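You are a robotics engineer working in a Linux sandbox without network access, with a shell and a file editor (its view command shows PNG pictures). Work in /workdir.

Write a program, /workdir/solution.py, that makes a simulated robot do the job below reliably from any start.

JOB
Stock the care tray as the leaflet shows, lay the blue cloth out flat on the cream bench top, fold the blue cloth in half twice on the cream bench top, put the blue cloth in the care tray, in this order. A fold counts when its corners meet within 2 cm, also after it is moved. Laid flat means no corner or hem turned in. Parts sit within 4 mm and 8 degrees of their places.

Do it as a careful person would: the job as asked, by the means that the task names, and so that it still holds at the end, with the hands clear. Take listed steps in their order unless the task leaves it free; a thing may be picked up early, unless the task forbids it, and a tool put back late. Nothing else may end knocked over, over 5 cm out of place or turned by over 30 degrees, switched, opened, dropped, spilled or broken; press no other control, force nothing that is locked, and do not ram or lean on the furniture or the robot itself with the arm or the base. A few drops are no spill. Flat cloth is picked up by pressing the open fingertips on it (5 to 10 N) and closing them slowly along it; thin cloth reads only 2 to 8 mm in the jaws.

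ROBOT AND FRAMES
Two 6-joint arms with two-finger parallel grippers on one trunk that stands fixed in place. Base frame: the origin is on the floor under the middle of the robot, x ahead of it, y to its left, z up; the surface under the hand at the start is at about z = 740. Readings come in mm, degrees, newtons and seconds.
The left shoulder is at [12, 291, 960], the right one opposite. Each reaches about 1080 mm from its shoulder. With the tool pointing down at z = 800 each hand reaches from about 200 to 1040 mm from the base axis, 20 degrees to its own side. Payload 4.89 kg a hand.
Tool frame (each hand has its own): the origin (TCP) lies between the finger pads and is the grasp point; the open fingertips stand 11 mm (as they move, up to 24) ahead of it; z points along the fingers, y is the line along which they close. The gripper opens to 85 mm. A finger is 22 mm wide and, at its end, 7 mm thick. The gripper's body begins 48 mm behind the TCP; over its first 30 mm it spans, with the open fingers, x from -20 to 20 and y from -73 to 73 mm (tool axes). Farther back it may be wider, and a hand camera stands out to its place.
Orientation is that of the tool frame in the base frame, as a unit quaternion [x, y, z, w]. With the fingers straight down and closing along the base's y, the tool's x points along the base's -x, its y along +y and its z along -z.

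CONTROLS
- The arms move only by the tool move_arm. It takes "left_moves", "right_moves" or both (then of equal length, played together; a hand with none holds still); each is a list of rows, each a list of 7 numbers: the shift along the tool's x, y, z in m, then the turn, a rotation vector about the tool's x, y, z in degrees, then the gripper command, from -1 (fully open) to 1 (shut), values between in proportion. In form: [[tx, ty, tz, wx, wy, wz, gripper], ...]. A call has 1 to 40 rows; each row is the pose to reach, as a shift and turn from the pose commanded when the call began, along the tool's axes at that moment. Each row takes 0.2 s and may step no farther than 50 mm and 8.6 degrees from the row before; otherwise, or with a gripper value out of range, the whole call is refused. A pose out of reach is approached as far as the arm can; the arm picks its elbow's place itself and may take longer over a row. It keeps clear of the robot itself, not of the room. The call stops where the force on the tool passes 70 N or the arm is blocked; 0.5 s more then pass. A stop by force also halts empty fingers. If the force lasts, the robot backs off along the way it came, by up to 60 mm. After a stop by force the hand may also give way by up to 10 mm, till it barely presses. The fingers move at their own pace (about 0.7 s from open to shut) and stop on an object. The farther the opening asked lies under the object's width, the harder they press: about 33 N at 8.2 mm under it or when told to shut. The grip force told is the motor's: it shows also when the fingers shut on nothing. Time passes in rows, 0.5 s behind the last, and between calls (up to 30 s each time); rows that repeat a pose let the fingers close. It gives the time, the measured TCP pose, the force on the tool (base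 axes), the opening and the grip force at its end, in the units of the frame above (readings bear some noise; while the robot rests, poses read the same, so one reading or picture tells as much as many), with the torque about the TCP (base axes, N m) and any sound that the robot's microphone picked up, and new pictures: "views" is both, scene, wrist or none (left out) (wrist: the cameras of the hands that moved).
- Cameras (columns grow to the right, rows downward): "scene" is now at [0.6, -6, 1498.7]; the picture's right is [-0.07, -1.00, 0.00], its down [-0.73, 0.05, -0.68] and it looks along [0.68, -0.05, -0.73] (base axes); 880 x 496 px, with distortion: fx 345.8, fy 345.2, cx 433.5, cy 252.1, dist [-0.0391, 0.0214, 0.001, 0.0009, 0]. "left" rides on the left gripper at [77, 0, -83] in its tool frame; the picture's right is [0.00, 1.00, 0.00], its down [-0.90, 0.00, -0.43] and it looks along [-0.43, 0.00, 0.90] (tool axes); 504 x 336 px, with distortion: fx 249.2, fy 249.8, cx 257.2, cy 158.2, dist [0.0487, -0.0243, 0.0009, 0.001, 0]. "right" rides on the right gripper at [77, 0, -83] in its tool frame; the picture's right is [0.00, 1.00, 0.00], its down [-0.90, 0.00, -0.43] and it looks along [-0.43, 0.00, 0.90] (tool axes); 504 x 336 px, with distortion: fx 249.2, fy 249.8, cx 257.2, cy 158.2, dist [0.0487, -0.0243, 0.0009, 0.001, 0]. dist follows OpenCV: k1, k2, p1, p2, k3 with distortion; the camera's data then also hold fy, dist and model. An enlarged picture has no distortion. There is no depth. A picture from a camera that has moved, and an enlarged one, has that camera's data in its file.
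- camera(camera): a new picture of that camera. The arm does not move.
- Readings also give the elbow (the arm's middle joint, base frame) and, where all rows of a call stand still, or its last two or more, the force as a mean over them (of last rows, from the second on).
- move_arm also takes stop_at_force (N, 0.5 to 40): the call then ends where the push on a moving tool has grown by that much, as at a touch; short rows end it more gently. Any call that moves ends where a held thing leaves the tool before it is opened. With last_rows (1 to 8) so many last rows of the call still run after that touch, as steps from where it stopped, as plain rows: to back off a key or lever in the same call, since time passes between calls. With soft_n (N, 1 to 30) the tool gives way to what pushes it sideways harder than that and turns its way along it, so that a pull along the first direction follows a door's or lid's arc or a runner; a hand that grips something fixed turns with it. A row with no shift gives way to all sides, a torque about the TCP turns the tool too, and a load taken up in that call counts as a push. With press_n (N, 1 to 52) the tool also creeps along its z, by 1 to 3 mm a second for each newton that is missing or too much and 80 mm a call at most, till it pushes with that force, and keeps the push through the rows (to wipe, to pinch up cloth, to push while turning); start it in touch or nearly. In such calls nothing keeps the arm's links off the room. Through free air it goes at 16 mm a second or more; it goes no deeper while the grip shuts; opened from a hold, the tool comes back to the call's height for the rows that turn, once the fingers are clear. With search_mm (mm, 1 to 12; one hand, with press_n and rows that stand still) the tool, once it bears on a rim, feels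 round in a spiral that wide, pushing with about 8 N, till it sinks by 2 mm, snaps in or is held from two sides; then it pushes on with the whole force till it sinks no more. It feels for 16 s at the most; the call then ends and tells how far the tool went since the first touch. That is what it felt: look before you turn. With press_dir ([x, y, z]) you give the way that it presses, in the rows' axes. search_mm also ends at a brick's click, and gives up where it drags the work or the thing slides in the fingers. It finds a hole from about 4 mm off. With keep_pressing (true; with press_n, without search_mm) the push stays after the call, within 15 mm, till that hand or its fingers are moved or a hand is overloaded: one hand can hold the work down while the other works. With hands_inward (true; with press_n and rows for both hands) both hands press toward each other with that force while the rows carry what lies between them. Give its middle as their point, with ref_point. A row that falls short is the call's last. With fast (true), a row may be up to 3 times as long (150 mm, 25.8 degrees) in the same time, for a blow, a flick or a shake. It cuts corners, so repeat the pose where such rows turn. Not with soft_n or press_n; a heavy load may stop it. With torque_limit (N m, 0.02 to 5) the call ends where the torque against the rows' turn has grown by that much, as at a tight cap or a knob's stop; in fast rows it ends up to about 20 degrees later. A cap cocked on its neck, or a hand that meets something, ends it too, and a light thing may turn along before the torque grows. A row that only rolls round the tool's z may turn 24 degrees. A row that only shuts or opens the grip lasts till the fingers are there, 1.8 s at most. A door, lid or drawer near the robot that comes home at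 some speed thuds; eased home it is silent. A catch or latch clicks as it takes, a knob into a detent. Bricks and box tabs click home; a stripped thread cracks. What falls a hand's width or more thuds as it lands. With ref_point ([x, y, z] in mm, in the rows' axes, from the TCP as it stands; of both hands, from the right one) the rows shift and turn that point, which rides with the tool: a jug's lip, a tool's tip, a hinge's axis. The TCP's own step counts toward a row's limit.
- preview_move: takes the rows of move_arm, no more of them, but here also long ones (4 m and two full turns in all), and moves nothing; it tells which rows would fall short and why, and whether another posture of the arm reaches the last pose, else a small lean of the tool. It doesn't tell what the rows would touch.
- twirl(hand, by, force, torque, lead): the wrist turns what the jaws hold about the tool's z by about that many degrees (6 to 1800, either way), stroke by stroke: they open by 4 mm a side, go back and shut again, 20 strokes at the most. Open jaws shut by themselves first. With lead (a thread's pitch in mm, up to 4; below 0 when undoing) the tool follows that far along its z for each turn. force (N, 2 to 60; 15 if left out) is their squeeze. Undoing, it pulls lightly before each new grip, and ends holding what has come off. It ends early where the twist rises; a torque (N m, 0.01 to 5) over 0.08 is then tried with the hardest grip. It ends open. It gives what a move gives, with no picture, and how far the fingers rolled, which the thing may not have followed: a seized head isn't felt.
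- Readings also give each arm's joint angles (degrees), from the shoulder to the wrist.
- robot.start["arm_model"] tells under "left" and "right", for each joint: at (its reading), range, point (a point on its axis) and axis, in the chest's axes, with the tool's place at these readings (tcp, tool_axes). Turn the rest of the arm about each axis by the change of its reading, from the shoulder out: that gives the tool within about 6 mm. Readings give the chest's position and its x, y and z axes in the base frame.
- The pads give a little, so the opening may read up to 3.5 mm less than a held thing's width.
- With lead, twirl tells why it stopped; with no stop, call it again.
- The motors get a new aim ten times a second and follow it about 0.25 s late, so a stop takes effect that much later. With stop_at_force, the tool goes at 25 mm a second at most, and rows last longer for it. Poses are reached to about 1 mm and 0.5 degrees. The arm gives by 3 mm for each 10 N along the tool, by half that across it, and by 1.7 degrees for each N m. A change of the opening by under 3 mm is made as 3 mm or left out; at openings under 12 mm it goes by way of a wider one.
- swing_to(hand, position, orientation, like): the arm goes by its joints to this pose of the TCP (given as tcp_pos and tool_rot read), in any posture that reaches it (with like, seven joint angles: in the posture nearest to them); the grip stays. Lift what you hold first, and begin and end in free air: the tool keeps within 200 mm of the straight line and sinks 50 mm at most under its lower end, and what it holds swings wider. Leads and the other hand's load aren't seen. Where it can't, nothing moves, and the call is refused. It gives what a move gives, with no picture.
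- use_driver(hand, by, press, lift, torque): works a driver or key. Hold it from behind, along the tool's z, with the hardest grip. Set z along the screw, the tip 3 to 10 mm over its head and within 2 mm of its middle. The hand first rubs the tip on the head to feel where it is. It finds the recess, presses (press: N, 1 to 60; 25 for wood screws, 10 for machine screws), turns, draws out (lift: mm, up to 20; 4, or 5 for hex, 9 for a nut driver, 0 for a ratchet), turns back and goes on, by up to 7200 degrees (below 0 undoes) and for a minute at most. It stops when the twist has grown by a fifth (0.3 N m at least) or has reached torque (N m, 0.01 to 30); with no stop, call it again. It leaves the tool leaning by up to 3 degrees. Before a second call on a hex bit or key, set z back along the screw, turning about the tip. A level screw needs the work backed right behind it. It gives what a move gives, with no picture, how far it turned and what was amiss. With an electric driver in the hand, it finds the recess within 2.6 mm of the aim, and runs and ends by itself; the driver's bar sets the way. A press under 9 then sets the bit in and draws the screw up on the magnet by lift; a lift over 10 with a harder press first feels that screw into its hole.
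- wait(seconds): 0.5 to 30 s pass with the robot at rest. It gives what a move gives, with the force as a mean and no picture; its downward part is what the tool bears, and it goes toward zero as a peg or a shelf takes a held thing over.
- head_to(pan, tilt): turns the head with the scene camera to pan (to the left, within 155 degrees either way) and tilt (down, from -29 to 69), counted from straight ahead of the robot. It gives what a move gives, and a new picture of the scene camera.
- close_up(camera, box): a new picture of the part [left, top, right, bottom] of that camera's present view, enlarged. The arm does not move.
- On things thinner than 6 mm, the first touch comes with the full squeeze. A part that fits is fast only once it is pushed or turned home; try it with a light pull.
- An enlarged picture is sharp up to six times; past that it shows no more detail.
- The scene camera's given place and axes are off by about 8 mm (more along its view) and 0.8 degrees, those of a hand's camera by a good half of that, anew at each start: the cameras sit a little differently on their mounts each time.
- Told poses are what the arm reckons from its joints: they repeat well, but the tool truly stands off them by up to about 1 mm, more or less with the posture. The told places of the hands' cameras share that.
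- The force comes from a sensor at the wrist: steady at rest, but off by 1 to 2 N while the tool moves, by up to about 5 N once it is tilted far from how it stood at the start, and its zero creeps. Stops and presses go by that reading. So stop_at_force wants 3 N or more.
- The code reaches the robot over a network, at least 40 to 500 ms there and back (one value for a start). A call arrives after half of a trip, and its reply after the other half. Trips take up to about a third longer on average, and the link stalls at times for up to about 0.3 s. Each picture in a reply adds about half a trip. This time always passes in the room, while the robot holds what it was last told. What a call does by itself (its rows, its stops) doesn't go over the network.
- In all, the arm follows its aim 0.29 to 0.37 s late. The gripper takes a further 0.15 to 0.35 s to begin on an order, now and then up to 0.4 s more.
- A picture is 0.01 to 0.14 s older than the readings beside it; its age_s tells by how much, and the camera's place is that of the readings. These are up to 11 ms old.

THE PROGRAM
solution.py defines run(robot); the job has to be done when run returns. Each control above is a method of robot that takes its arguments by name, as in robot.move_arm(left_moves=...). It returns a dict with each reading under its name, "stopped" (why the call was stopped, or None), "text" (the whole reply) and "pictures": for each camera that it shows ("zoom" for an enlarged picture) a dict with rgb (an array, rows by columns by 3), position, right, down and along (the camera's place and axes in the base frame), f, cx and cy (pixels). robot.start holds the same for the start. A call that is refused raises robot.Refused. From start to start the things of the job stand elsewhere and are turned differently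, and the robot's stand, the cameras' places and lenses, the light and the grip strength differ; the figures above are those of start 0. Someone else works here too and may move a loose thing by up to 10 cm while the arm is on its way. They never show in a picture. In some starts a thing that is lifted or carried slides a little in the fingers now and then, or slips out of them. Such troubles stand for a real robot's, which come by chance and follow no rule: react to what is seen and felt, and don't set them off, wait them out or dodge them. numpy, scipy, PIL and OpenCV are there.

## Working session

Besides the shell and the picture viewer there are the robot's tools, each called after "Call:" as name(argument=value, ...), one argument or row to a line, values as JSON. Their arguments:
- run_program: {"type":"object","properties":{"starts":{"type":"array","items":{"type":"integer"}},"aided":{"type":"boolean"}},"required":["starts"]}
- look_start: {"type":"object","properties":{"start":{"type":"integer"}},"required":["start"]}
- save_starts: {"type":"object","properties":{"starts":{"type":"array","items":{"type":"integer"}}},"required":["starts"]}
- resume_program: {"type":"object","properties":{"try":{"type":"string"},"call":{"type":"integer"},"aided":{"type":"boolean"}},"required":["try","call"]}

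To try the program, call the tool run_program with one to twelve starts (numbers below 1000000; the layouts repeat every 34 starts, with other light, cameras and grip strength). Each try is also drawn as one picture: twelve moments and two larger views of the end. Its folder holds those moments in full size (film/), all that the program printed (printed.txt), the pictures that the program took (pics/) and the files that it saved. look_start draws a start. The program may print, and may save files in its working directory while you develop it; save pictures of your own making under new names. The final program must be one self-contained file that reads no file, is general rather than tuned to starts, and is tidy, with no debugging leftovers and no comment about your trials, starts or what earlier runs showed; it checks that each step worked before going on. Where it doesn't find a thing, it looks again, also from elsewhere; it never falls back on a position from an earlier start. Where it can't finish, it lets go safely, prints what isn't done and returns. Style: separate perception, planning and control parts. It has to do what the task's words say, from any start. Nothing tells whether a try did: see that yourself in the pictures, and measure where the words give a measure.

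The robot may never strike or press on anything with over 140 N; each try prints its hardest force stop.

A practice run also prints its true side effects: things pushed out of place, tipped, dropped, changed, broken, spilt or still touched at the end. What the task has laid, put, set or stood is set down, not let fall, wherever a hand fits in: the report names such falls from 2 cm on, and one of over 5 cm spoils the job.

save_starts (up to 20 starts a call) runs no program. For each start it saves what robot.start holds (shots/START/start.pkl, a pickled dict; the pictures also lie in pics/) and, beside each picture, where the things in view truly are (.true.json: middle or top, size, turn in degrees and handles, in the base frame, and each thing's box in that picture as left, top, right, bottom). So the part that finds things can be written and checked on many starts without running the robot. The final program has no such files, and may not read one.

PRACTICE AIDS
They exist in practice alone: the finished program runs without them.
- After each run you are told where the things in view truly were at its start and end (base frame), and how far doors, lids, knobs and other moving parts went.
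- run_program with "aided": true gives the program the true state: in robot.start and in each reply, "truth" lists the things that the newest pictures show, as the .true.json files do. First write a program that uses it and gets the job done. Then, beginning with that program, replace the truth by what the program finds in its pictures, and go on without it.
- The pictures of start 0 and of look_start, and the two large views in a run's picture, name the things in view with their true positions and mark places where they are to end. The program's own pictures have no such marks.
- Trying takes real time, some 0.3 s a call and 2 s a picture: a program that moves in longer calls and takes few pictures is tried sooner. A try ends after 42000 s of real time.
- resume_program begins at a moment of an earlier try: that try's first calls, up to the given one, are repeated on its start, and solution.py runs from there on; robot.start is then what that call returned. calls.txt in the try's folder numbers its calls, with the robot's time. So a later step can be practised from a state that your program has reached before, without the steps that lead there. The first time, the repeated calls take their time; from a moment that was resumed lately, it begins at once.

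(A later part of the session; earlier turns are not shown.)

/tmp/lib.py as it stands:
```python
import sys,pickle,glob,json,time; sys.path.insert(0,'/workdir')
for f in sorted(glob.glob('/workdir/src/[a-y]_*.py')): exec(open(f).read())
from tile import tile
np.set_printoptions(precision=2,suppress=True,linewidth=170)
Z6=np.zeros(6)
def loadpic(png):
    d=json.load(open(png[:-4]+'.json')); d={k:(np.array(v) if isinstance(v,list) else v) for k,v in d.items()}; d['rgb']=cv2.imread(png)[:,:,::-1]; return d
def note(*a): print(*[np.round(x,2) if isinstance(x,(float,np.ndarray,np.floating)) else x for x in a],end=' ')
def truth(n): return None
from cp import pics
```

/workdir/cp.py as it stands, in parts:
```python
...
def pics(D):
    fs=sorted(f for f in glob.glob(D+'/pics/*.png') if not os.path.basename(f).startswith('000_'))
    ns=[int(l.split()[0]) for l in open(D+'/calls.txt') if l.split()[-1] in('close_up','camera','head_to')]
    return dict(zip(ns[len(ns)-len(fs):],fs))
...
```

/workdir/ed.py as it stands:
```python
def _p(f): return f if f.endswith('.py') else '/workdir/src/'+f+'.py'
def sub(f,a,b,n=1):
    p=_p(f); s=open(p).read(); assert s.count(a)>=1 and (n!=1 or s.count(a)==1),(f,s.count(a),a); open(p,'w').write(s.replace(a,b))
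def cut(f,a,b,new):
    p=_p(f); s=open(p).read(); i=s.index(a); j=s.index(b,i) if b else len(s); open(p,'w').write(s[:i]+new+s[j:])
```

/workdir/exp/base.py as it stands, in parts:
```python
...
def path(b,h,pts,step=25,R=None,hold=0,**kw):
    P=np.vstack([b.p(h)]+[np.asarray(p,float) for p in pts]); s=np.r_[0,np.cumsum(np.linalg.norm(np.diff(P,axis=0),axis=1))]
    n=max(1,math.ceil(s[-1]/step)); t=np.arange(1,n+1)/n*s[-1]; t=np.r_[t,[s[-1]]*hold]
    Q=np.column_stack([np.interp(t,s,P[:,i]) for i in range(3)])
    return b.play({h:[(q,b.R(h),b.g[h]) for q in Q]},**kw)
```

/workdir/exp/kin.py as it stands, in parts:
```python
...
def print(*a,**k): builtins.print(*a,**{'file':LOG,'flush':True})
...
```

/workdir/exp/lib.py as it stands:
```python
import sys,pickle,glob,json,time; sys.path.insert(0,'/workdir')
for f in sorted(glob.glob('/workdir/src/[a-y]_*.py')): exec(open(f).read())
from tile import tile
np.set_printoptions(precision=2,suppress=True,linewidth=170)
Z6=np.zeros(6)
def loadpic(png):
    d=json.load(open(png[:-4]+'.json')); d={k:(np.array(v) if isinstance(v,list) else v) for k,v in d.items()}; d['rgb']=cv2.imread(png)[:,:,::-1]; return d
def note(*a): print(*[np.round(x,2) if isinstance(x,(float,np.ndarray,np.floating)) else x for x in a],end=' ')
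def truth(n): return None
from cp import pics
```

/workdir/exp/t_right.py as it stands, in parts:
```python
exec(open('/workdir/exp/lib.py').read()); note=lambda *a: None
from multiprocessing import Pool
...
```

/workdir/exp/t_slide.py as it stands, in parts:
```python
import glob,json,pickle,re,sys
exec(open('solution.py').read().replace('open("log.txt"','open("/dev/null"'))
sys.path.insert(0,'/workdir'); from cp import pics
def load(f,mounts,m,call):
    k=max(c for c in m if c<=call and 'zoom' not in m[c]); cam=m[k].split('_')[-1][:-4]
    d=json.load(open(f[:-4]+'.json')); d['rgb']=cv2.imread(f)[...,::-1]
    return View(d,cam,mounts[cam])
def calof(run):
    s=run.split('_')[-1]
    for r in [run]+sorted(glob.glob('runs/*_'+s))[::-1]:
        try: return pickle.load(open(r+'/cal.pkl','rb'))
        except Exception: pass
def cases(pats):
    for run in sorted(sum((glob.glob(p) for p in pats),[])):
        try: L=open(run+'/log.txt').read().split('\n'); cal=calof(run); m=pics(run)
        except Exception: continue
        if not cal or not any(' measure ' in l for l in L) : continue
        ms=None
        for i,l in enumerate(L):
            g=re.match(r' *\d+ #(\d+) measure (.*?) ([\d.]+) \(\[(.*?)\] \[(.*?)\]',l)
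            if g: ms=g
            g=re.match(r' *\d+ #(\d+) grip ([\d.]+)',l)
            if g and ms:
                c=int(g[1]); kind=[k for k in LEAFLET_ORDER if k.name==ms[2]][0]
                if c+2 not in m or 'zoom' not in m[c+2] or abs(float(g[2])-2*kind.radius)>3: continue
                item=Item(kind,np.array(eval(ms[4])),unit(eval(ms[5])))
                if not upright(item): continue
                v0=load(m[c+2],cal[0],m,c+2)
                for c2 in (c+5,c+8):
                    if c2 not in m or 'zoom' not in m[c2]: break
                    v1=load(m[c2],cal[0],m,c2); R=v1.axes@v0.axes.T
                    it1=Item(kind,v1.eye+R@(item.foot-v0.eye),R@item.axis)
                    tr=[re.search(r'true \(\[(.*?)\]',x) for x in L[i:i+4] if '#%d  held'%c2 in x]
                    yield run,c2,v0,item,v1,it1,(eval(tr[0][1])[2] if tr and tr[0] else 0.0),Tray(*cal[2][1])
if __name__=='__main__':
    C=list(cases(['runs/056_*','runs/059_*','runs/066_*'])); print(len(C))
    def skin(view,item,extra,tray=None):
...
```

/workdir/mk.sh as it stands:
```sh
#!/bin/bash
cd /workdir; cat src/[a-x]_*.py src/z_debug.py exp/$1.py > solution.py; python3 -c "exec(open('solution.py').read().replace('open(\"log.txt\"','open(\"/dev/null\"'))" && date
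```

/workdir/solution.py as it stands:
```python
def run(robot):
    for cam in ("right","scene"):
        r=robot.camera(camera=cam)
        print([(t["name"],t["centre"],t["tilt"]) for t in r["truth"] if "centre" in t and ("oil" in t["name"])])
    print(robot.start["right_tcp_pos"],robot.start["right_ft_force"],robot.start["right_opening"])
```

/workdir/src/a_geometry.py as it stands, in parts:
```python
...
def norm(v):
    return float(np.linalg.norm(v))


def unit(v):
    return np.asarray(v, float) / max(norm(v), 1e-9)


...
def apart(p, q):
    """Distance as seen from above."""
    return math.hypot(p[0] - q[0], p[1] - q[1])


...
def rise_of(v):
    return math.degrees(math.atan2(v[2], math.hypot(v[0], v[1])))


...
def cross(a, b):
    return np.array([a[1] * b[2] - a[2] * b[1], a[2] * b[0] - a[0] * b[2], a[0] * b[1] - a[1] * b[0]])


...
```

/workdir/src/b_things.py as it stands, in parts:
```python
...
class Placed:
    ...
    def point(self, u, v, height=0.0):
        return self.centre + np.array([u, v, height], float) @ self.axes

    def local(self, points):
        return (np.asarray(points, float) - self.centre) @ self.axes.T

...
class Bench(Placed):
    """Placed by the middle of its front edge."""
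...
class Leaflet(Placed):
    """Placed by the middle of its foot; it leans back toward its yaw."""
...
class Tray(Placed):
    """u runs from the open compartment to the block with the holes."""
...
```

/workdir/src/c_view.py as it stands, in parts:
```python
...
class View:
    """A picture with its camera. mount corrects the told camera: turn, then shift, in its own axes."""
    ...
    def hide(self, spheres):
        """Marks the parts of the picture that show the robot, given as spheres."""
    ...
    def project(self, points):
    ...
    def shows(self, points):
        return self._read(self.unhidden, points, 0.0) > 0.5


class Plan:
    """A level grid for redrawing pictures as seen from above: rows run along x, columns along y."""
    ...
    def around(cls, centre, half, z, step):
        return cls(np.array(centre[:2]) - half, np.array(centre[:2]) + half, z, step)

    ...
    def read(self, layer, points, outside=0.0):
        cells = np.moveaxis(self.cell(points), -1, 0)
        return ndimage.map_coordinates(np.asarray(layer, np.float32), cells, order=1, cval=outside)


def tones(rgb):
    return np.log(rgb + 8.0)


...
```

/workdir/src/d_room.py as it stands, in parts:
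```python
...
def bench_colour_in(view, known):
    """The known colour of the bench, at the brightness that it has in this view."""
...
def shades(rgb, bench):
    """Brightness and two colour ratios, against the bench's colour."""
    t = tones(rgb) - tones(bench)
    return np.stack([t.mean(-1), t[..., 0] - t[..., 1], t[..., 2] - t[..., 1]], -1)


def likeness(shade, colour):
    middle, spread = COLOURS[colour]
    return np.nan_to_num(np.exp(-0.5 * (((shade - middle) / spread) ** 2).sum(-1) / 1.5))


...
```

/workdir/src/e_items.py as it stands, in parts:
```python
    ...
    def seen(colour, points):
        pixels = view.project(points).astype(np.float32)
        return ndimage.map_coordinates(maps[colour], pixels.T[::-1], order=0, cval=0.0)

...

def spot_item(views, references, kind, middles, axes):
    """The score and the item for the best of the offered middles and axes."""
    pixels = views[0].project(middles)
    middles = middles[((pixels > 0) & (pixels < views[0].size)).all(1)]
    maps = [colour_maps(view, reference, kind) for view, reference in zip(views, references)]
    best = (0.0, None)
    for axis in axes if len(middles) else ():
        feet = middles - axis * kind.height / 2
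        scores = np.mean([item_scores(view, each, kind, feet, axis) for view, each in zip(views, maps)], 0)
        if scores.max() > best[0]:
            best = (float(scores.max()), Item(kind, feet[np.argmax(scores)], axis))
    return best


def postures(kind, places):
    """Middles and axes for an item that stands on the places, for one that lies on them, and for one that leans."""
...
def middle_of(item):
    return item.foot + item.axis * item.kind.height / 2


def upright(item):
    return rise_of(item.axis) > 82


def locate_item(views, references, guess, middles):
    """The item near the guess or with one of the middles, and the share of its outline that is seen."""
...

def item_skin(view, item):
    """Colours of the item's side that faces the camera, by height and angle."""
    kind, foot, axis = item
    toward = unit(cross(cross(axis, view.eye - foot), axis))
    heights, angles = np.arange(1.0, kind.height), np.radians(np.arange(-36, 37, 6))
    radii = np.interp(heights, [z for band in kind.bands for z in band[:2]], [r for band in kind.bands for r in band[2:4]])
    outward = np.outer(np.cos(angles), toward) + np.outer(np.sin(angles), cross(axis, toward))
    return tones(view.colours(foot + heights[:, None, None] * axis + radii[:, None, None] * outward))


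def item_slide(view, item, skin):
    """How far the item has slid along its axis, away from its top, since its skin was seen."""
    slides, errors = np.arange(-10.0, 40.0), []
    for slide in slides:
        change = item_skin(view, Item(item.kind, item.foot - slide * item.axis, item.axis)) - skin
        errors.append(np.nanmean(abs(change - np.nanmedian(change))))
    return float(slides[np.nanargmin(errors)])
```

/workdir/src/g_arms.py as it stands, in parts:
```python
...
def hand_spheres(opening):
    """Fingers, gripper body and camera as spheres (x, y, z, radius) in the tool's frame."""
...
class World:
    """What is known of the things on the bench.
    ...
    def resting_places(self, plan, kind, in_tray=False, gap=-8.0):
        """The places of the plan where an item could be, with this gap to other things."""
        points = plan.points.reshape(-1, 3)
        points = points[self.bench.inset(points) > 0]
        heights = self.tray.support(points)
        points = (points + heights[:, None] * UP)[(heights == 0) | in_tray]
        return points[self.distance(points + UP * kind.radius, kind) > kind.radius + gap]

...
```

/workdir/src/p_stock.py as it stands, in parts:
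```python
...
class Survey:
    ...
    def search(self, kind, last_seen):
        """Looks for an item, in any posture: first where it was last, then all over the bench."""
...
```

View /workdir/v/a.png

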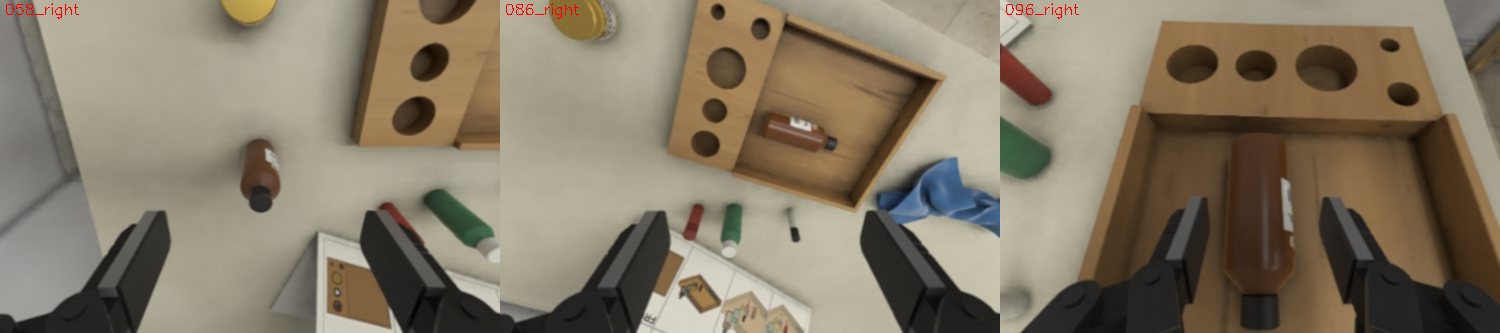

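```bash
cd /workdir && ./mk.sh w1 && ls shots | tr '\n' ' ' && cat > exp/t_spot.py <<'E'
import sys; sys.path.insert(0,'/workdir/exp')
from t_slide import *
import t_slide
def tru(s):
    T={}
    for f in glob.glob('shots/%d/pics/*.true.json'%(s%34)):
        d=json.load(open(f)); d=d if isinstance(d,list) else d.get('things',d)
        for t in d:
            if 'centre' in t: T[t['name']]=np.array(t['centre'])
    return T
def views(run):
    cal=calof(run); m=pics(run); L=open(run+'/log.txt').read().split('\n')
    cs=[int(re.match(r' *\d+ #(\d+)',l)[1]) for l in L if ' leaflet ' in l]
    if len(cs)<2 or not cal: return
    w=World(); w.bench,w.tray,w.leaflet=Bench(*cal[2][0]),Tray(*cal[2][1]),Leaflet(*cal[2][2])
    yield 'head',w,cal,load(m[cs[1]+2],cal[0],m,cs[1]+2),None,None
    last=None
    for l in L:
        if 'DROP' in l or 'left the tool' in l: return
        g=re.match(r' *\d+ #(\d+) measure (.*?) ([\d.]+) \(\[(.*?)\]',l)
        if g: last=(last or [])+[g]
        if ' label ' in l and last:
            for g in last:
                c=int(g[1])-1; yield 'hand%d'%c,w,cal,load(m[c],cal[0],m,c),g[2],np.array(eval(g[4]))
        if ' label ' in l or ' grip ' in l: last=None
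if __name__=='__main__':
  for run in sorted(glob.glob('runs/056_*')+glob.glob('runs/059_*')+glob.glob('runs/066_*')):
    T=tru(int(run.split('start')[1])); out=[]
    for tag,w,cal,v,name,foot in views(run):
        ref=bench_colour_in(v,cal[1][v.camera])
        if foot is None:
            mid=w.bench.local(w.tray.centre)[1]; co=[w.bench.point(u, mid + x, z) for u in (0, 560) for x in (-560, 260) for z in (0, 110)]
            plan=Plan(np.min(co,0),np.max(co,0),BENCH_Z,3.5); kinds=LEAFLET_ORDER
        else:
            plan=Plan.around(foot,160,BENCH_Z,2.5); kinds=LEAFLET_ORDER[[k.name for k in LEAFLET_ORDER].index(name):]
        for k in kinds:
            s,it=spot_item([v],[ref],k,w.resting_places(plan,k)+UP*k.height/2,[UP])
            if k.name not in T: continue
            e=apart(it.foot,T[k.name]) if it else 999
            if (s>0.5 and e>15) or (foot is None and s<0.5):
                sh=locate_item([v],[ref],it,Plan.around(middle_of(it),8,middle_of(it)[2],2.0).points.reshape(-1,3))[1]
                out.append('%s %s s%.2f e%d sh%.2f'%(tag,k.name[-9:],s,e,sh))
    print(run[5:],out)
E
time python3 exp/t_spot.py 2>&1 | cut -c1-260
```

```text
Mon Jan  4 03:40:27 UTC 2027
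0 1 10 11 12 13 14 15 16 17 18 19 2 20 21 22 23 24 25 26 27 28 29 3 30 31 32 33 4 5 6 7 8 9 056_start12 ['hand81 ch-up pen s0.51 e132 sh0.67']
056_start13 ['hand51 ch-up pen s0.52 e216 sh0.62']
056_start14 ['hand51 ch-up pen s0.50 e292 sh0.45', 'hand93 ch-up pen s0.51 e270 sh0.52']
056_start15 []
056_start16 []
056_start17 []
056_start18 []
056_start19 ['hand51 -up stick s0.51 e15 sh0.91']
056_start20 []
056_start21 ['hand51 ch-up pen s0.52 e186 sh0.62']
056_start22 []
056_start23 []
059_start12 ['head ch-up pen s0.52 e438 sh0.55']
059_start15 []
059_start16 []
059_start17 []
059_start19 []
059_start20 []
059_start24 []
059_start25 ['head eswax jar s0.62 e29 sh0.56', 'head ch-up pen s0.47 e448 sh0.64', 'hand51 ch-up pen s0.50 e433 sh0.73', 'hand55 ch-up pen s0.53 e570 sh0.60']
059_start26 ['hand51 ch-up pen s0.51 e144 sh0.74']
059_start27 []
059_start28 []
059_start29 []
066_start10 []
066_start11 []
066_start12 []
066_start16 []
066_start28 []
066_start8 []
real	0m49.229s
user	0m47.198s
sys	0m1.001s
```

```bash
cd /workdir && cat > exp/t_spot2.py <<'E'
import sys; sys.path.insert(0,'/workdir/exp')
from t_spot import *
ims=[]; S={}
for run in sorted(glob.glob('runs/056_*')+glob.glob('runs/059_*')+glob.glob('runs/066_*')):
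    T=tru(int(run.split('start')[1]))
    for tag,w,cal,v,name,foot in views(run):
        ref=bench_colour_in(v,cal[1][v.camera])
        if foot is None:
            mid=w.bench.local(w.tray.centre)[1]; co=[w.bench.point(u, mid + x, z) for u in (0, 560) for x in (-560, 260) for z in (0, 110)]
            plan=Plan(np.min(co,0),np.max(co,0),BENCH_Z,3.5); kinds=LEAFLET_ORDER
        else:
            plan=Plan.around(foot,160,BENCH_Z,2.5); kinds=LEAFLET_ORDER[[k.name for k in LEAFLET_ORDER].index(name):]
        for k in kinds:
            if k.name not in T: continue
            P=w.resting_places(plan,k)+UP*k.height/2; d=np.linalg.norm((P-T[k.name])[:,:2],axis=1)
            for good,Q in ((1,P[d<12]),(0,P[d>45])):
                if not len(Q) or (good and d.min()>3): continue
                s,it=spot_item([v],[ref],k,Q,[UP])
                if not it: continue
                S.setdefault((k.name[-9:],tag[:4],good),[]).append(s)
                if 'pen' in k.name and ((not good and s>0.49) or (good and tag=='head' and s<0.62)):
                    c=v.project(middle_of(it)); r=int(70*v.focal[0]/norm(v.eye-it.foot))
                    im=cv2.resize(cv2.getRectSubPix(v.rgb.astype(np.uint8),(2*r,2*r),tuple(map(float,c))),(160,160))[...,::-1].copy()
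                    cv2.putText(im,'%s %s %.2f'%('FT'[good],tag[:4],s),(2,14),0,0.5,(0,0,255),1); ims.append(im)
for k in sorted(S): print(k,len(S[k]),np.percentile(S[k],[0,10,50,90,100]).round(2))
ims=ims[:27]; ims+=[ims[0]*0]*(-len(ims)%9); cv2.imwrite('v/a.png',np.vstack([np.hstack(ims[i:i+9]) for i in range(0,len(ims),9)]))
E
time python3 exp/t_spot2.py 2>&1 | cut -c1-260
```

```text
('-up stick', 'hand', 0) 139 [0.   0.   0.01 0.18 0.37]
('-up stick', 'hand', 1) 43 [0.13 0.29 0.53 0.7  0.75]
('-up stick', 'head', 0) 29 [0.32 0.34 0.36 0.4  0.43]
('-up stick', 'head', 1) 29 [0.61 0.63 0.72 0.77 0.81]
('ap bottle', 'hand', 0) 87 [0.16 0.21 0.25 0.32 0.4 ]
('ap bottle', 'hand', 1) 47 [0.06 0.54 0.6  0.68 0.76]
('ap bottle', 'head', 0) 29 [0.35 0.37 0.42 0.46 0.52]
('ap bottle', 'head', 1) 29 [0.71 0.73 0.77 0.81 0.83]
('ch-up pen', 'hand', 0) 166 [0.12 0.39 0.45 0.49 0.53]
('ch-up pen', 'hand', 1) 49 [0.04 0.45 0.57 0.71 0.75]
('ch-up pen', 'head', 0) 29 [0.36 0.43 0.47 0.51 0.53]
('ch-up pen', 'head', 1) 29 [0.44 0.53 0.61 0.67 0.68]
('eswax jar', 'hand', 0) 119 [0.06 0.07 0.14 0.31 0.38]
('eswax jar', 'hand', 1) 46 [0.15 0.47 0.68 0.78 0.82]
('eswax jar', 'head', 0) 29 [0.35 0.36 0.39 0.42 0.47]
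('eswax jar', 'head', 1) 29 [0.61 0.71 0.75 0.8  0.81]
('il bottle', 'hand', 0) 58 [0.09 0.13 0.35 0.36 0.37]
('il bottle', 'hand', 1) 58 [0.18 0.23 0.35 0.41 0.44]
('il bottle', 'head', 0) 29 [0.22 0.22 0.29 0.38 0.4 ]
('il bottle', 'head', 1) 29 [0.54 0.58 0.63 0.69 0.74]
real	0m59.939s
user	0m58.017s
sys	0m1.497s
```

View /workdir/v/a.png

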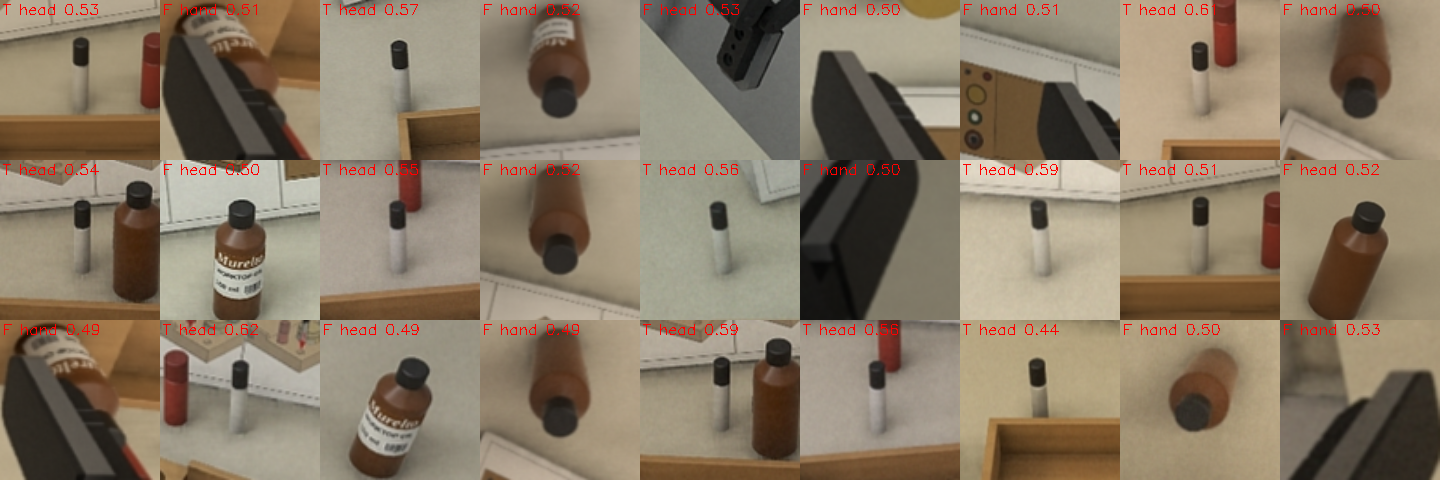

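```bash
cd /workdir && cat > exp/mk_spot.py <<'E'
import sys; sys.path.insert(0,'/workdir/exp')
from t_spot import *
D=[]
def pack(v): 
    d=dict(v.__dict__); d['rgb']=d['rgb'].astype(np.uint8); d['told']=tuple(d['told']); d['unhidden']=None; return d
for run in sorted(glob.glob('runs/056_*')+glob.glob('runs/059_*')+glob.glob('runs/066_*')):
    T=tru(int(run.split('start')[1]))
    for tag,w,cal,v,name,foot in views(run):
        D.append((run,tag,cal,pack(v),name,foot,T))
pickle.dump(D,open('exp/spot.pkl','wb'))
# search views after drops
E=[]
for run in sorted(glob.glob('runs/066_*')):
    cal=calof(run); m=pics(run); L=open(run+'/log.txt').read().split('\n'); T=tru(int(run.split('start')[1])); seen=set()
    for i,l in enumerate(L):
        g=re.match(r' *\d+ #(\d+) search (.*?) ([\d.]+) \(',l)
        if not g: continue
        for x in L[i+1:i+4]:
            h=re.search(r'#(\d+) examine (\d) [\d.]+ [\d.]+ \(\[(.*?)\] .*?\) \(\[(.*?)\] (\d+)\)',x)
            if h:
                c=np.array(eval(h[3]))-np.array(eval(h[4])); key=(g[2],tuple((c/8).round()))
                if key not in seen:
                    seen.add(key); c0=int(g[1]); zs=[k for k in range(c0,int(h[1])+1) if k in m and 'zoom' in m[k]]
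                    E.append((run,c0,cal,pack(load(m[c0],cal[0],m,c0)),g[2],c,int(h[5]),T,[pack(load(m[k],cal[0],m,k)) for k in zs]))
                break
pickle.dump(E,open('exp/fall.pkl','wb')); print(len(D),len(E))
E
python3 exp/mk_spot.py; cat > exp/lib_spot.py <<'E'
import pickle,sys
exec(open('solution.py').read().replace('open("log.txt"','open("/dev/null"'))
def unpack(d):
    v=View.__new__(View); v.__dict__.update(d); v.rgb=v.rgb.astype(np.float32); v.told=Pose(*v.told); v.unhidden=np.ones(v.rgb.shape[:2],np.float32); return v
def toolpose(v):
    C=np.array([[0,1,0],[-0.9,0,-0.43],[-0.43,0,0.9]]).T; C/=np.linalg.norm(C,axis=0); R=v.told.R@C.T; return Pose(v.told.p-R@CAMERA_ON_TOOL,R)
def own_spheres(v):
    p=toolpose(v); h=hand_spheres(85.); h[:,:3]=p.p+h[:,:3]@p.R.T; return h
def world_of(cal):
    w=World(); w.bench,w.tray,w.leaflet=Bench(*cal[2][0]),Tray(*cal[2][1]),Leaflet(*cal[2][2]); return w
K={k.name:k for k in LEAFLET_ORDER}
E
python3 - <<'E'
exec(open('exp/lib_spot.py').read())
D=pickle.load(open('exp/spot.pkl','rb')); ims=[]
for d in [d for d in D if d[1]!='head'][:40:15]:
    v=unpack(d[3]); v.hide(own_spheres(v)); im=v.rgb[...,::-1].copy(); im[v.unhidden<0.5,2]+=90; ims.append(im.clip(0,255))
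cv2.imwrite('v/a.png',np.hstack(ims))
E
```

```text
195 54[ WARN:0@0.249] global loadsave.cpp:1063 imwrite_ Unsupported depth image for selected encoder is fallbacked to CV_8U.
```

View /workdir/v/a.png

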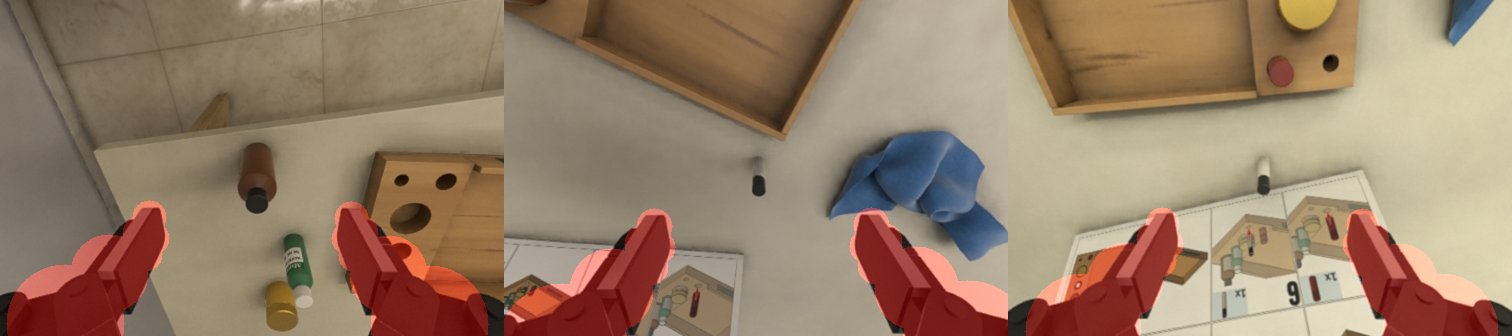

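```bash
cd /workdir && cat > exp/t_spot3.py <<'E'
exec(open('exp/lib_spot.py').read())
D=pickle.load(open('exp/spot.pkl','rb')); F=pickle.load(open('exp/fall.pkl','rb'))
V=sys.argv[1]
if V!='0': exec(open('exp/score_%s.py'%V).read())
S={}; only=sys.argv[2:] 
for run,tag,cal,pv,name,foot,T in D:
    v=unpack(pv); w=world_of(cal)
    if foot is not None: v.hide(own_spheres(v))
    ref=bench_colour_in(v,cal[1][v.camera])
    if foot is None:
        mid=w.bench.local(w.tray.centre)[1]; co=[w.bench.point(u, mid + x, z) for u in (0, 560) for x in (-560, 260) for z in (0, 110)]
        plan=Plan(np.min(co,0),np.max(co,0),BENCH_Z,3.5); kinds=LEAFLET_ORDER
    else:
        plan=Plan.around(foot,160,BENCH_Z,2.5); kinds=LEAFLET_ORDER[[k.name for k in LEAFLET_ORDER].index(name):]
    for k in kinds:
        if k.name not in T or run.endswith(('t25','t19','t26')) or (only and k.name.split()[-1] not in only): continue
        P=w.resting_places(plan,k)+UP*k.height/2; d=np.linalg.norm((P-T[k.name])[:,:2],axis=1)
        for good,Q in ((1,P[d<12]),(0,P[d>45])):
            if not len(Q) or (good and (d.min()>3 or not v.shows(T[k.name]+np.outer([-.5,0,.5],UP)*k.height).all())): continue
            s,it=spot_item([v],[ref],k,Q,[UP])
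            if it: S.setdefault((k.name[-9:],tag[:4]),([],[]))[good].append(s)
for k in sorted(S): print(k,'F',np.percentile(S[k][0],[50,90,100]).round(2),'T',np.percentile(S[k][1],[0,5,20,50]).round(2))
E
cat > exp/score_1.py <<'E'
def colour_maps(view, reference, kind):
    shade = shades(cv2.GaussianBlur(view.rgb, (0, 0), 0.8), reference)
    return {colour: likeness(shade, colour).astype(np.float32) for colour in {band[4] for band in kind.bands} | {"white"}}


def item_scores(view, maps, kind, feet, axis):
    """How well each of the item's colours is seen, and no more of it beside the item, for each of the feet."""
    def seen(colour, points):
        pixels = view.project(points).astype(np.float32)
        return ndimage.map_coordinates(maps[colour], pixels.T[::-1], order=0, cval=0.0)

    sight = view.eye - (feet + axis * kind.height / 2)
    across = sight - np.outer(sight @ axis, axis)
    sideways = np.linalg.norm(across, axis=1)
    toward = across / np.maximum(sideways, 1.0)[:, None]
    side = np.cross(axis, toward)
    slant = np.clip((sideways - kind.radius) / np.linalg.norm(sight, axis=1) * 5 - 1, 0, 1)
    facing = np.clip(sight @ axis / np.linalg.norm(sight, axis=1) * 2.5, 0, 1)
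    top, top_radius, top_colour = feet + axis * kind.height, kind.bands[-1][3], kind.bands[-1][4]
    samples = [(top_colour, 2 * facing, np.mean([seen(top_colour, top + 0.6 * top_radius * way) for way in (toward, -toward, side, -side)], 0),
                np.max([seen(top_colour, top + (top_radius + 4) * way) for way in (-toward, side, -side)], 0))]
    for low, high, low_radius, high_radius, colour in kind.bands:
        for height in np.linspace(low, high, 2 + int((high - low) / 13))[:-1] + min(7.0, (high - low) / 4):
            middle, labelled = feet + axis * height, kind.label and kind.label[0] - 6 < height < kind.label[1] + 12
            surface = [middle + (low_radius + high_radius) / 2 * (0.85 * toward + 0.5 * way) for way in (side, -side)]
            own = np.mean([np.maximum(seen(colour, each), 0.6 * seen("white", each) if labelled else 0) for each in surface], 0)
            spill = np.max([seen(colour, middle + (low_radius + 4) * way) for way in (side, -side)], 0)
            samples.append((colour, np.maximum(slant, low_radius != high_radius) * (0.4 if labelled else 1.0), own, spill))
    scores = view.shows(top) * view.shows(feet + axis * kind.height / 2) * 1.0
    colours = {band[4] for band in kind.bands}
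    for colour in colours:
        weights, own, spill = np.array([sample[1:] for sample in samples if sample[0] == colour]).swapaxes(0, 1)
        fit = ((weights * own * (1 - spill * (0.5 if colour == "white" else 1))).sum(0) + 0.1) / (weights.sum(0) + 0.3)
        scores = scores * fit ** (1 / len(colours))
    return scores
E
python3 exp/t_spot3.py 0 > /tmp/o0 & python3 exp/t_spot3.py 1 > /tmp/o1; wait; paste /tmp/o0 <(cut -c22- /tmp/o1)
```

```text
('-up stick', 'hand') F [0.01 0.18 0.37] T [0.13 0.2  0.48 0.53]	 F [0.04 0.17 0.3 ] T [0.14 0.21 0.48 0.53]
('-up stick', 'head') F [0.36 0.4  0.43] T [0.61 0.63 0.68 0.71]	 F [0.34 0.39 0.39] T [0.6  0.62 0.66 0.7 ]
('ap bottle', 'hand') F [0.24 0.32 0.4 ] T [0.48 0.55 0.57 0.6 ]	 F [0.24 0.32 0.4 ] T [0.48 0.53 0.57 0.61]
('ap bottle', 'head') F [0.42 0.46 0.52] T [0.71 0.72 0.73 0.76]	 F [0.39 0.43 0.48] T [0.58 0.61 0.69 0.71]
('ch-up pen', 'hand') F [0.29 0.47 0.52] T [0.41 0.44 0.49 0.57]	 F [0.29 0.35 0.46] T [0.27 0.34 0.41 0.54]
('ch-up pen', 'head') F [0.47 0.51 0.53] T [0.51 0.53 0.55 0.59]	 F [0.3  0.32 0.4 ] T [0.5  0.5  0.56 0.59]
('eswax jar', 'hand') F [0.11 0.31 0.38] T [0.41 0.58 0.63 0.7 ]	 F [0.12 0.31 0.37] T [0.4  0.56 0.61 0.67]
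('eswax jar', 'head') F [0.39 0.42 0.47] T [0.7  0.7  0.73 0.75]	 F [0.38 0.41 0.44] T [0.68 0.68 0.71 0.73]
('il bottle', 'hand') F [0.13 0.17 0.2 ] T [0.26 0.31 0.36 0.39]	 F [0.12 0.15 0.16] T [0.26 0.31 0.32 0.36]
('il bottle', 'head') F [0.3  0.38 0.4 ] T [0.54 0.58 0.6  0.64]	 F [0.19 0.22 0.23] T [0.54 0.56 0.59 0.62]
```

```bash
cd /workdir && cat > exp/t_fall.py <<'E'
exec(open('exp/lib_spot.py').read())
F=pickle.load(open('exp/fall.pkl','rb'))
V=sys.argv[1]
if V!='0': exec(open('exp/score_%s.py'%V).read())
out=[]
for run,c0,cal,pv,name,c,tilt,T,zs in F:
    v=unpack(pv); v.hide(own_spheres(v)); w=world_of(cal); k=K[name]; ref=bench_colour_in(v,cal[1][v.camera])
    w.stocked=list(LEAFLET_ORDER[:LEAFLET_ORDER.index(k)])
    places=w.resting_places(Plan.around(c,210,BENCH_Z,3.5),k,True); d=np.linalg.norm((places-c)[:,:2],axis=1); r=[]
    for Q in (places[d<35],places[d>70]):
        r.append(max(spot_item([v],[ref],k,*p)[0] for p in itertools.islice(postures(k,Q),2)))
    if r[0]<r[1]*1.3: out.append('%s#%d %s t%d %.2f/%.2f'%(run[-2:],c0,name[-9:],tilt,*r))
print(V,out)
E
cp exp/score_1.py exp/score_2.py; echo 'COLOURS["white"]=((-0.2, -0.015, 0.05), (0.35, 0.04, 0.04))' >> exp/score_2.py; (python3 exp/t_fall.py 0; python3 exp/t_spot3.py 2 pen) > /tmp/o0 & (python3 exp/t_fall.py 1;  python3 exp/t_fall.py 2) > /tmp/o1; wait; cat /tmp/o0 /tmp/o1; grep -n '"white"' src/*.py | cut -c1-120
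```

```text
0 ['12#77 il bottle t0 0.49/0.39', '16#606 ch-up pen t0 0.40/0.49', 't8#106 il bottle t0 0.36/0.33', 't8#482 ch-up pen t0 0.57/0.46']
('ch-up pen', 'hand') F [0.31 0.36 0.46] T [0.3  0.44 0.48 0.55]
('ch-up pen', 'head') F [0.31 0.35 0.43] T [0.52 0.53 0.56 0.6 ]
1 ['16#606 ch-up pen t0 0.25/0.29']
2 ['16#606 ch-up pen t0 0.25/0.31']
src/b_things.py:16:         ((0, 72, 16, 16, "green"), (72, 83, 16, 10, "green"), (83, 98, 10.5, 10.5, "white")),
src/b_things.py:23:         ((0, 52, 7, 7, "white"), (52, 72, 7, 7, "black")), (131.0, -87.0), 62.0, None),
src/d_room.py:10:    "white": ((-0.08, -0.015, 0.05), (0.25, 0.035, 0.035)),
src/e_items.py:10:            for colour in {band[4] for band in kind.bands} | {"white"}}
src/e_items.py:28:    telling = {"white": 0.4}
src/e_items.py:42:                inside.append((np.maximum(seen(colour, surface), 0.6 * seen("white", surface) if label
```

```bash
cd /workdir && python3 - <<'E'
from ed import *
s=open('exp/score_1.py').read()
cut('e_items','def colour_maps','def spot_item',s+'\n\n')
sub('d_room','"white": ((-0.08, -0.015, 0.05), (0.25, 0.035, 0.035))','"white": ((-0.20, -0.015, 0.05), (0.35, 0.04, 0.04))')
cut('e_items','def item_skin',None,'''def item_skin(view, item):
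    """How the colours change along the item's side that faces the camera, by height and angle."""
    kind, foot, axis = item
    toward = unit(cross(cross(axis, view.eye - foot), axis))
    heights, angles = np.arange(-1.5, kind.height + 5), np.radians(np.arange(-36, 37, 6))
    radii = np.interp(heights, [z for band in kind.bands for z in band[:2]], [r for band in kind.bands for r in band[2:4]])
    outward = np.outer(np.cos(angles), toward) + np.outer(np.sin(angles), cross(axis, toward))
    seen = tones(view.colours(foot + heights[:, None, None] * axis + radii[:, None, None] * outward))
    return seen[3:] - seen[:-3]


def item_slide(view, item, skin):
    """How far the item has slid along its axis, away from its top, since its skin was seen."""
    slides = np.arange(-10.0, 40.0)
    errors = [np.nanmean(abs(item_skin(view, item._replace(foot=item.foot - slide * item.axis)) - skin)[3:]) for slide in slides]
    return float(slides[np.nanargmin(errors * (1 + 0.01 * abs(slides)))])


def right_way_round(views, item):
    """The item, or the same with its ends swapped if the joint under its cap is seen at the other end."""
    kind, joint = item.kind, item.kind.bands[-1][0]

    def evidence(each):
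        changes = [abs(item_skin(view, each)[joint - 3:joint + 4].mean(2)) for view in views]
        return np.percentile(np.nan_to_num(changes).max(1), 25)

    if upright(item) or kind.bands[0][4] != kind.bands[-1][4]:
        return item
    return max(item, Item(kind, item.foot + kind.height * item.axis, -item.axis), key=evidence)
''')
E
./mk.sh w1; cat > exp/t_exam.py <<'E'
exec(open('exp/lib_spot.py').read())
F=pickle.load(open('exp/fall.pkl','rb')); ims=[]
for run,c0,cal,pv,name,c,tilt,T,zs in F[int(sys.argv[1])::2]:
    vs=[unpack(z) for z in zs]; w=world_of(cal); k=K[name]; refs=[bench_colour_in(v,cal[1][v.camera]) for v in vs]
    w.stocked=list(LEAFLET_ORDER[:LEAFLET_ORDER.index(k)])
    places=w.resting_places(Plan.around(c,45,BENCH_Z,3.5),k,True,-1e3); R=[]
    for p,l in zip(postures(k,places),(1,1,0.85)):
        s,rough=spot_item(vs,refs,k,*p)
        if s>0.2:
            it,sh=locate_item(vs,refs,rough,Plan.around(middle_of(rough),10,middle_of(rough)[2],2.0).points.reshape(-1,3))
            if it: R.append((l*(sh+0.3*s),s,sh,it))
    R.sort(key=lambda r:-r[0])
    print(run[-2:],c0,name[-9:],tilt,' | '.join('s%.2f sh%.2f e%d r%d'%(s,sh,norm(middle_of(it)-c),rise_of(it.axis)) for _,s,sh,it in R[:2]))
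    if R and not upright(R[0][3]) and name[-3:] in('jar','ick'):
        it=right_way_round(vs,R[0][3]); v=vs[0]; im=v.rgb[...,::-1].astype(np.uint8).copy()
        cv2.circle(im,tuple(int(x) for x in v.project(it.foot+it.axis*(k.height+8))),14,(255,0,0),-1)
        j=k.bands[-1][0]; ev=[np.percentile(np.nan_to_num([abs(item_skin(v,e)[j-3:j+4].mean(2)) for v in vs]).max(1),25) for e in (it,Item(k,it.foot+k.height*it.axis,-it.axis))]
        im=cv2.resize(cv2.getRectSubPix(im,(im.shape[0]*3//4,)*2,tuple(map(float,v.project(middle_of(it))))),(140,140)); cv2.putText(im,'%.2f %.2f'%tuple(ev),(2,14),0,0.5,(0,0,0),1); ims.append(im)
cv2.imwrite('/tmp/e%s.png'%sys.argv[1],np.hstack((ims+[ims[0]*0]*12)[:12]))
E
python3 exp/t_exam.py 0 > /tmp/o0 & python3 exp/t_exam.py 1 > /tmp/o1; wait; sort /tmp/o0 /tmp/o1 | awk '{ if ($0 !~ /^[^|]*sh(0.[89]|1).* e[01] /) print }'; python3 -c "
import cv2,numpy as np; cv2.imwrite('v/a.png',np.vstack([cv2.imread('/tmp/e%d.png'%i) for i in (0,1)]))"
```

```text
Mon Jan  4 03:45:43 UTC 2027
11 224 eswax jar 0 s0.37 sh0.58 e44 r0 | s0.33 sh0.53 e48 r89
11 236 eswax jar 90 s0.69 sh0.76 e0 r0 | s0.68 sh0.75 e0 r0
11 290 eswax jar 0 s0.68 sh0.78 e0 r89 | s0.64 sh0.55 e4 r0
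12 393 -up stick 90 s0.68 sh0.75 e0 r0 | s0.66 sh0.77 e0 r0
12 447 -up stick 90 s0.68 sh0.76 e0 r0 | s0.63 sh0.85 e0 r-2
12 474 -up stick 90 s0.73 sh0.77 e0 r0 | s0.64 sh0.84 e0 r1
12 77 il bottle 0 s0.41 sh0.78 e0 r89 | s0.32 sh0.82 e1 r89
16 149 il bottle 0 s0.41 sh0.76 e0 r89 | s0.43 sh0.63 e8 r78
16 235 ap bottle 0 s0.55 sh0.78 e0 r89 | s0.49 sh0.77 e1 r87
16 294 eswax jar 90 s0.52 sh0.72 e1 r0 | s0.58 sh0.77 e1 r-1
16 606 ch-up pen 0 
16 77 il bottle 0 s0.30 sh0.56 e24 r89 | s0.34 sh0.61 e9 r78
28 255 eswax jar 90 s0.42 sh0.75 e1 r0 | s0.33 sh0.57 e11 r89
28 282 eswax jar 0 s0.71 sh0.89 e2 r89 | s0.52 sh0.59 e4 r0
28 324 eswax jar 0 s0.49 sh0.63 e23 r89 | s0.49 sh0.62 e22 r0
28 456 eswax jar 45 s0.55 sh0.59 e17 r0 | s0.44 sh0.56 e18 r89
28 489 eswax jar 46 s0.53 sh0.55 e18 r0 | s0.64 sh0.63 e35 r-36
t8 254 eswax jar 90 s0.46 sh0.72 e0 r0 | s0.54 sh0.75 e1 r0
t8 428 ch-up pen 90 s0.65 sh0.74 e0 r0 | s0.55 sh0.84 e1 r0
t8 455 ch-up pen 90 s0.61 sh0.78 e0 r0 | s0.59 sh0.88 e0 r0
```

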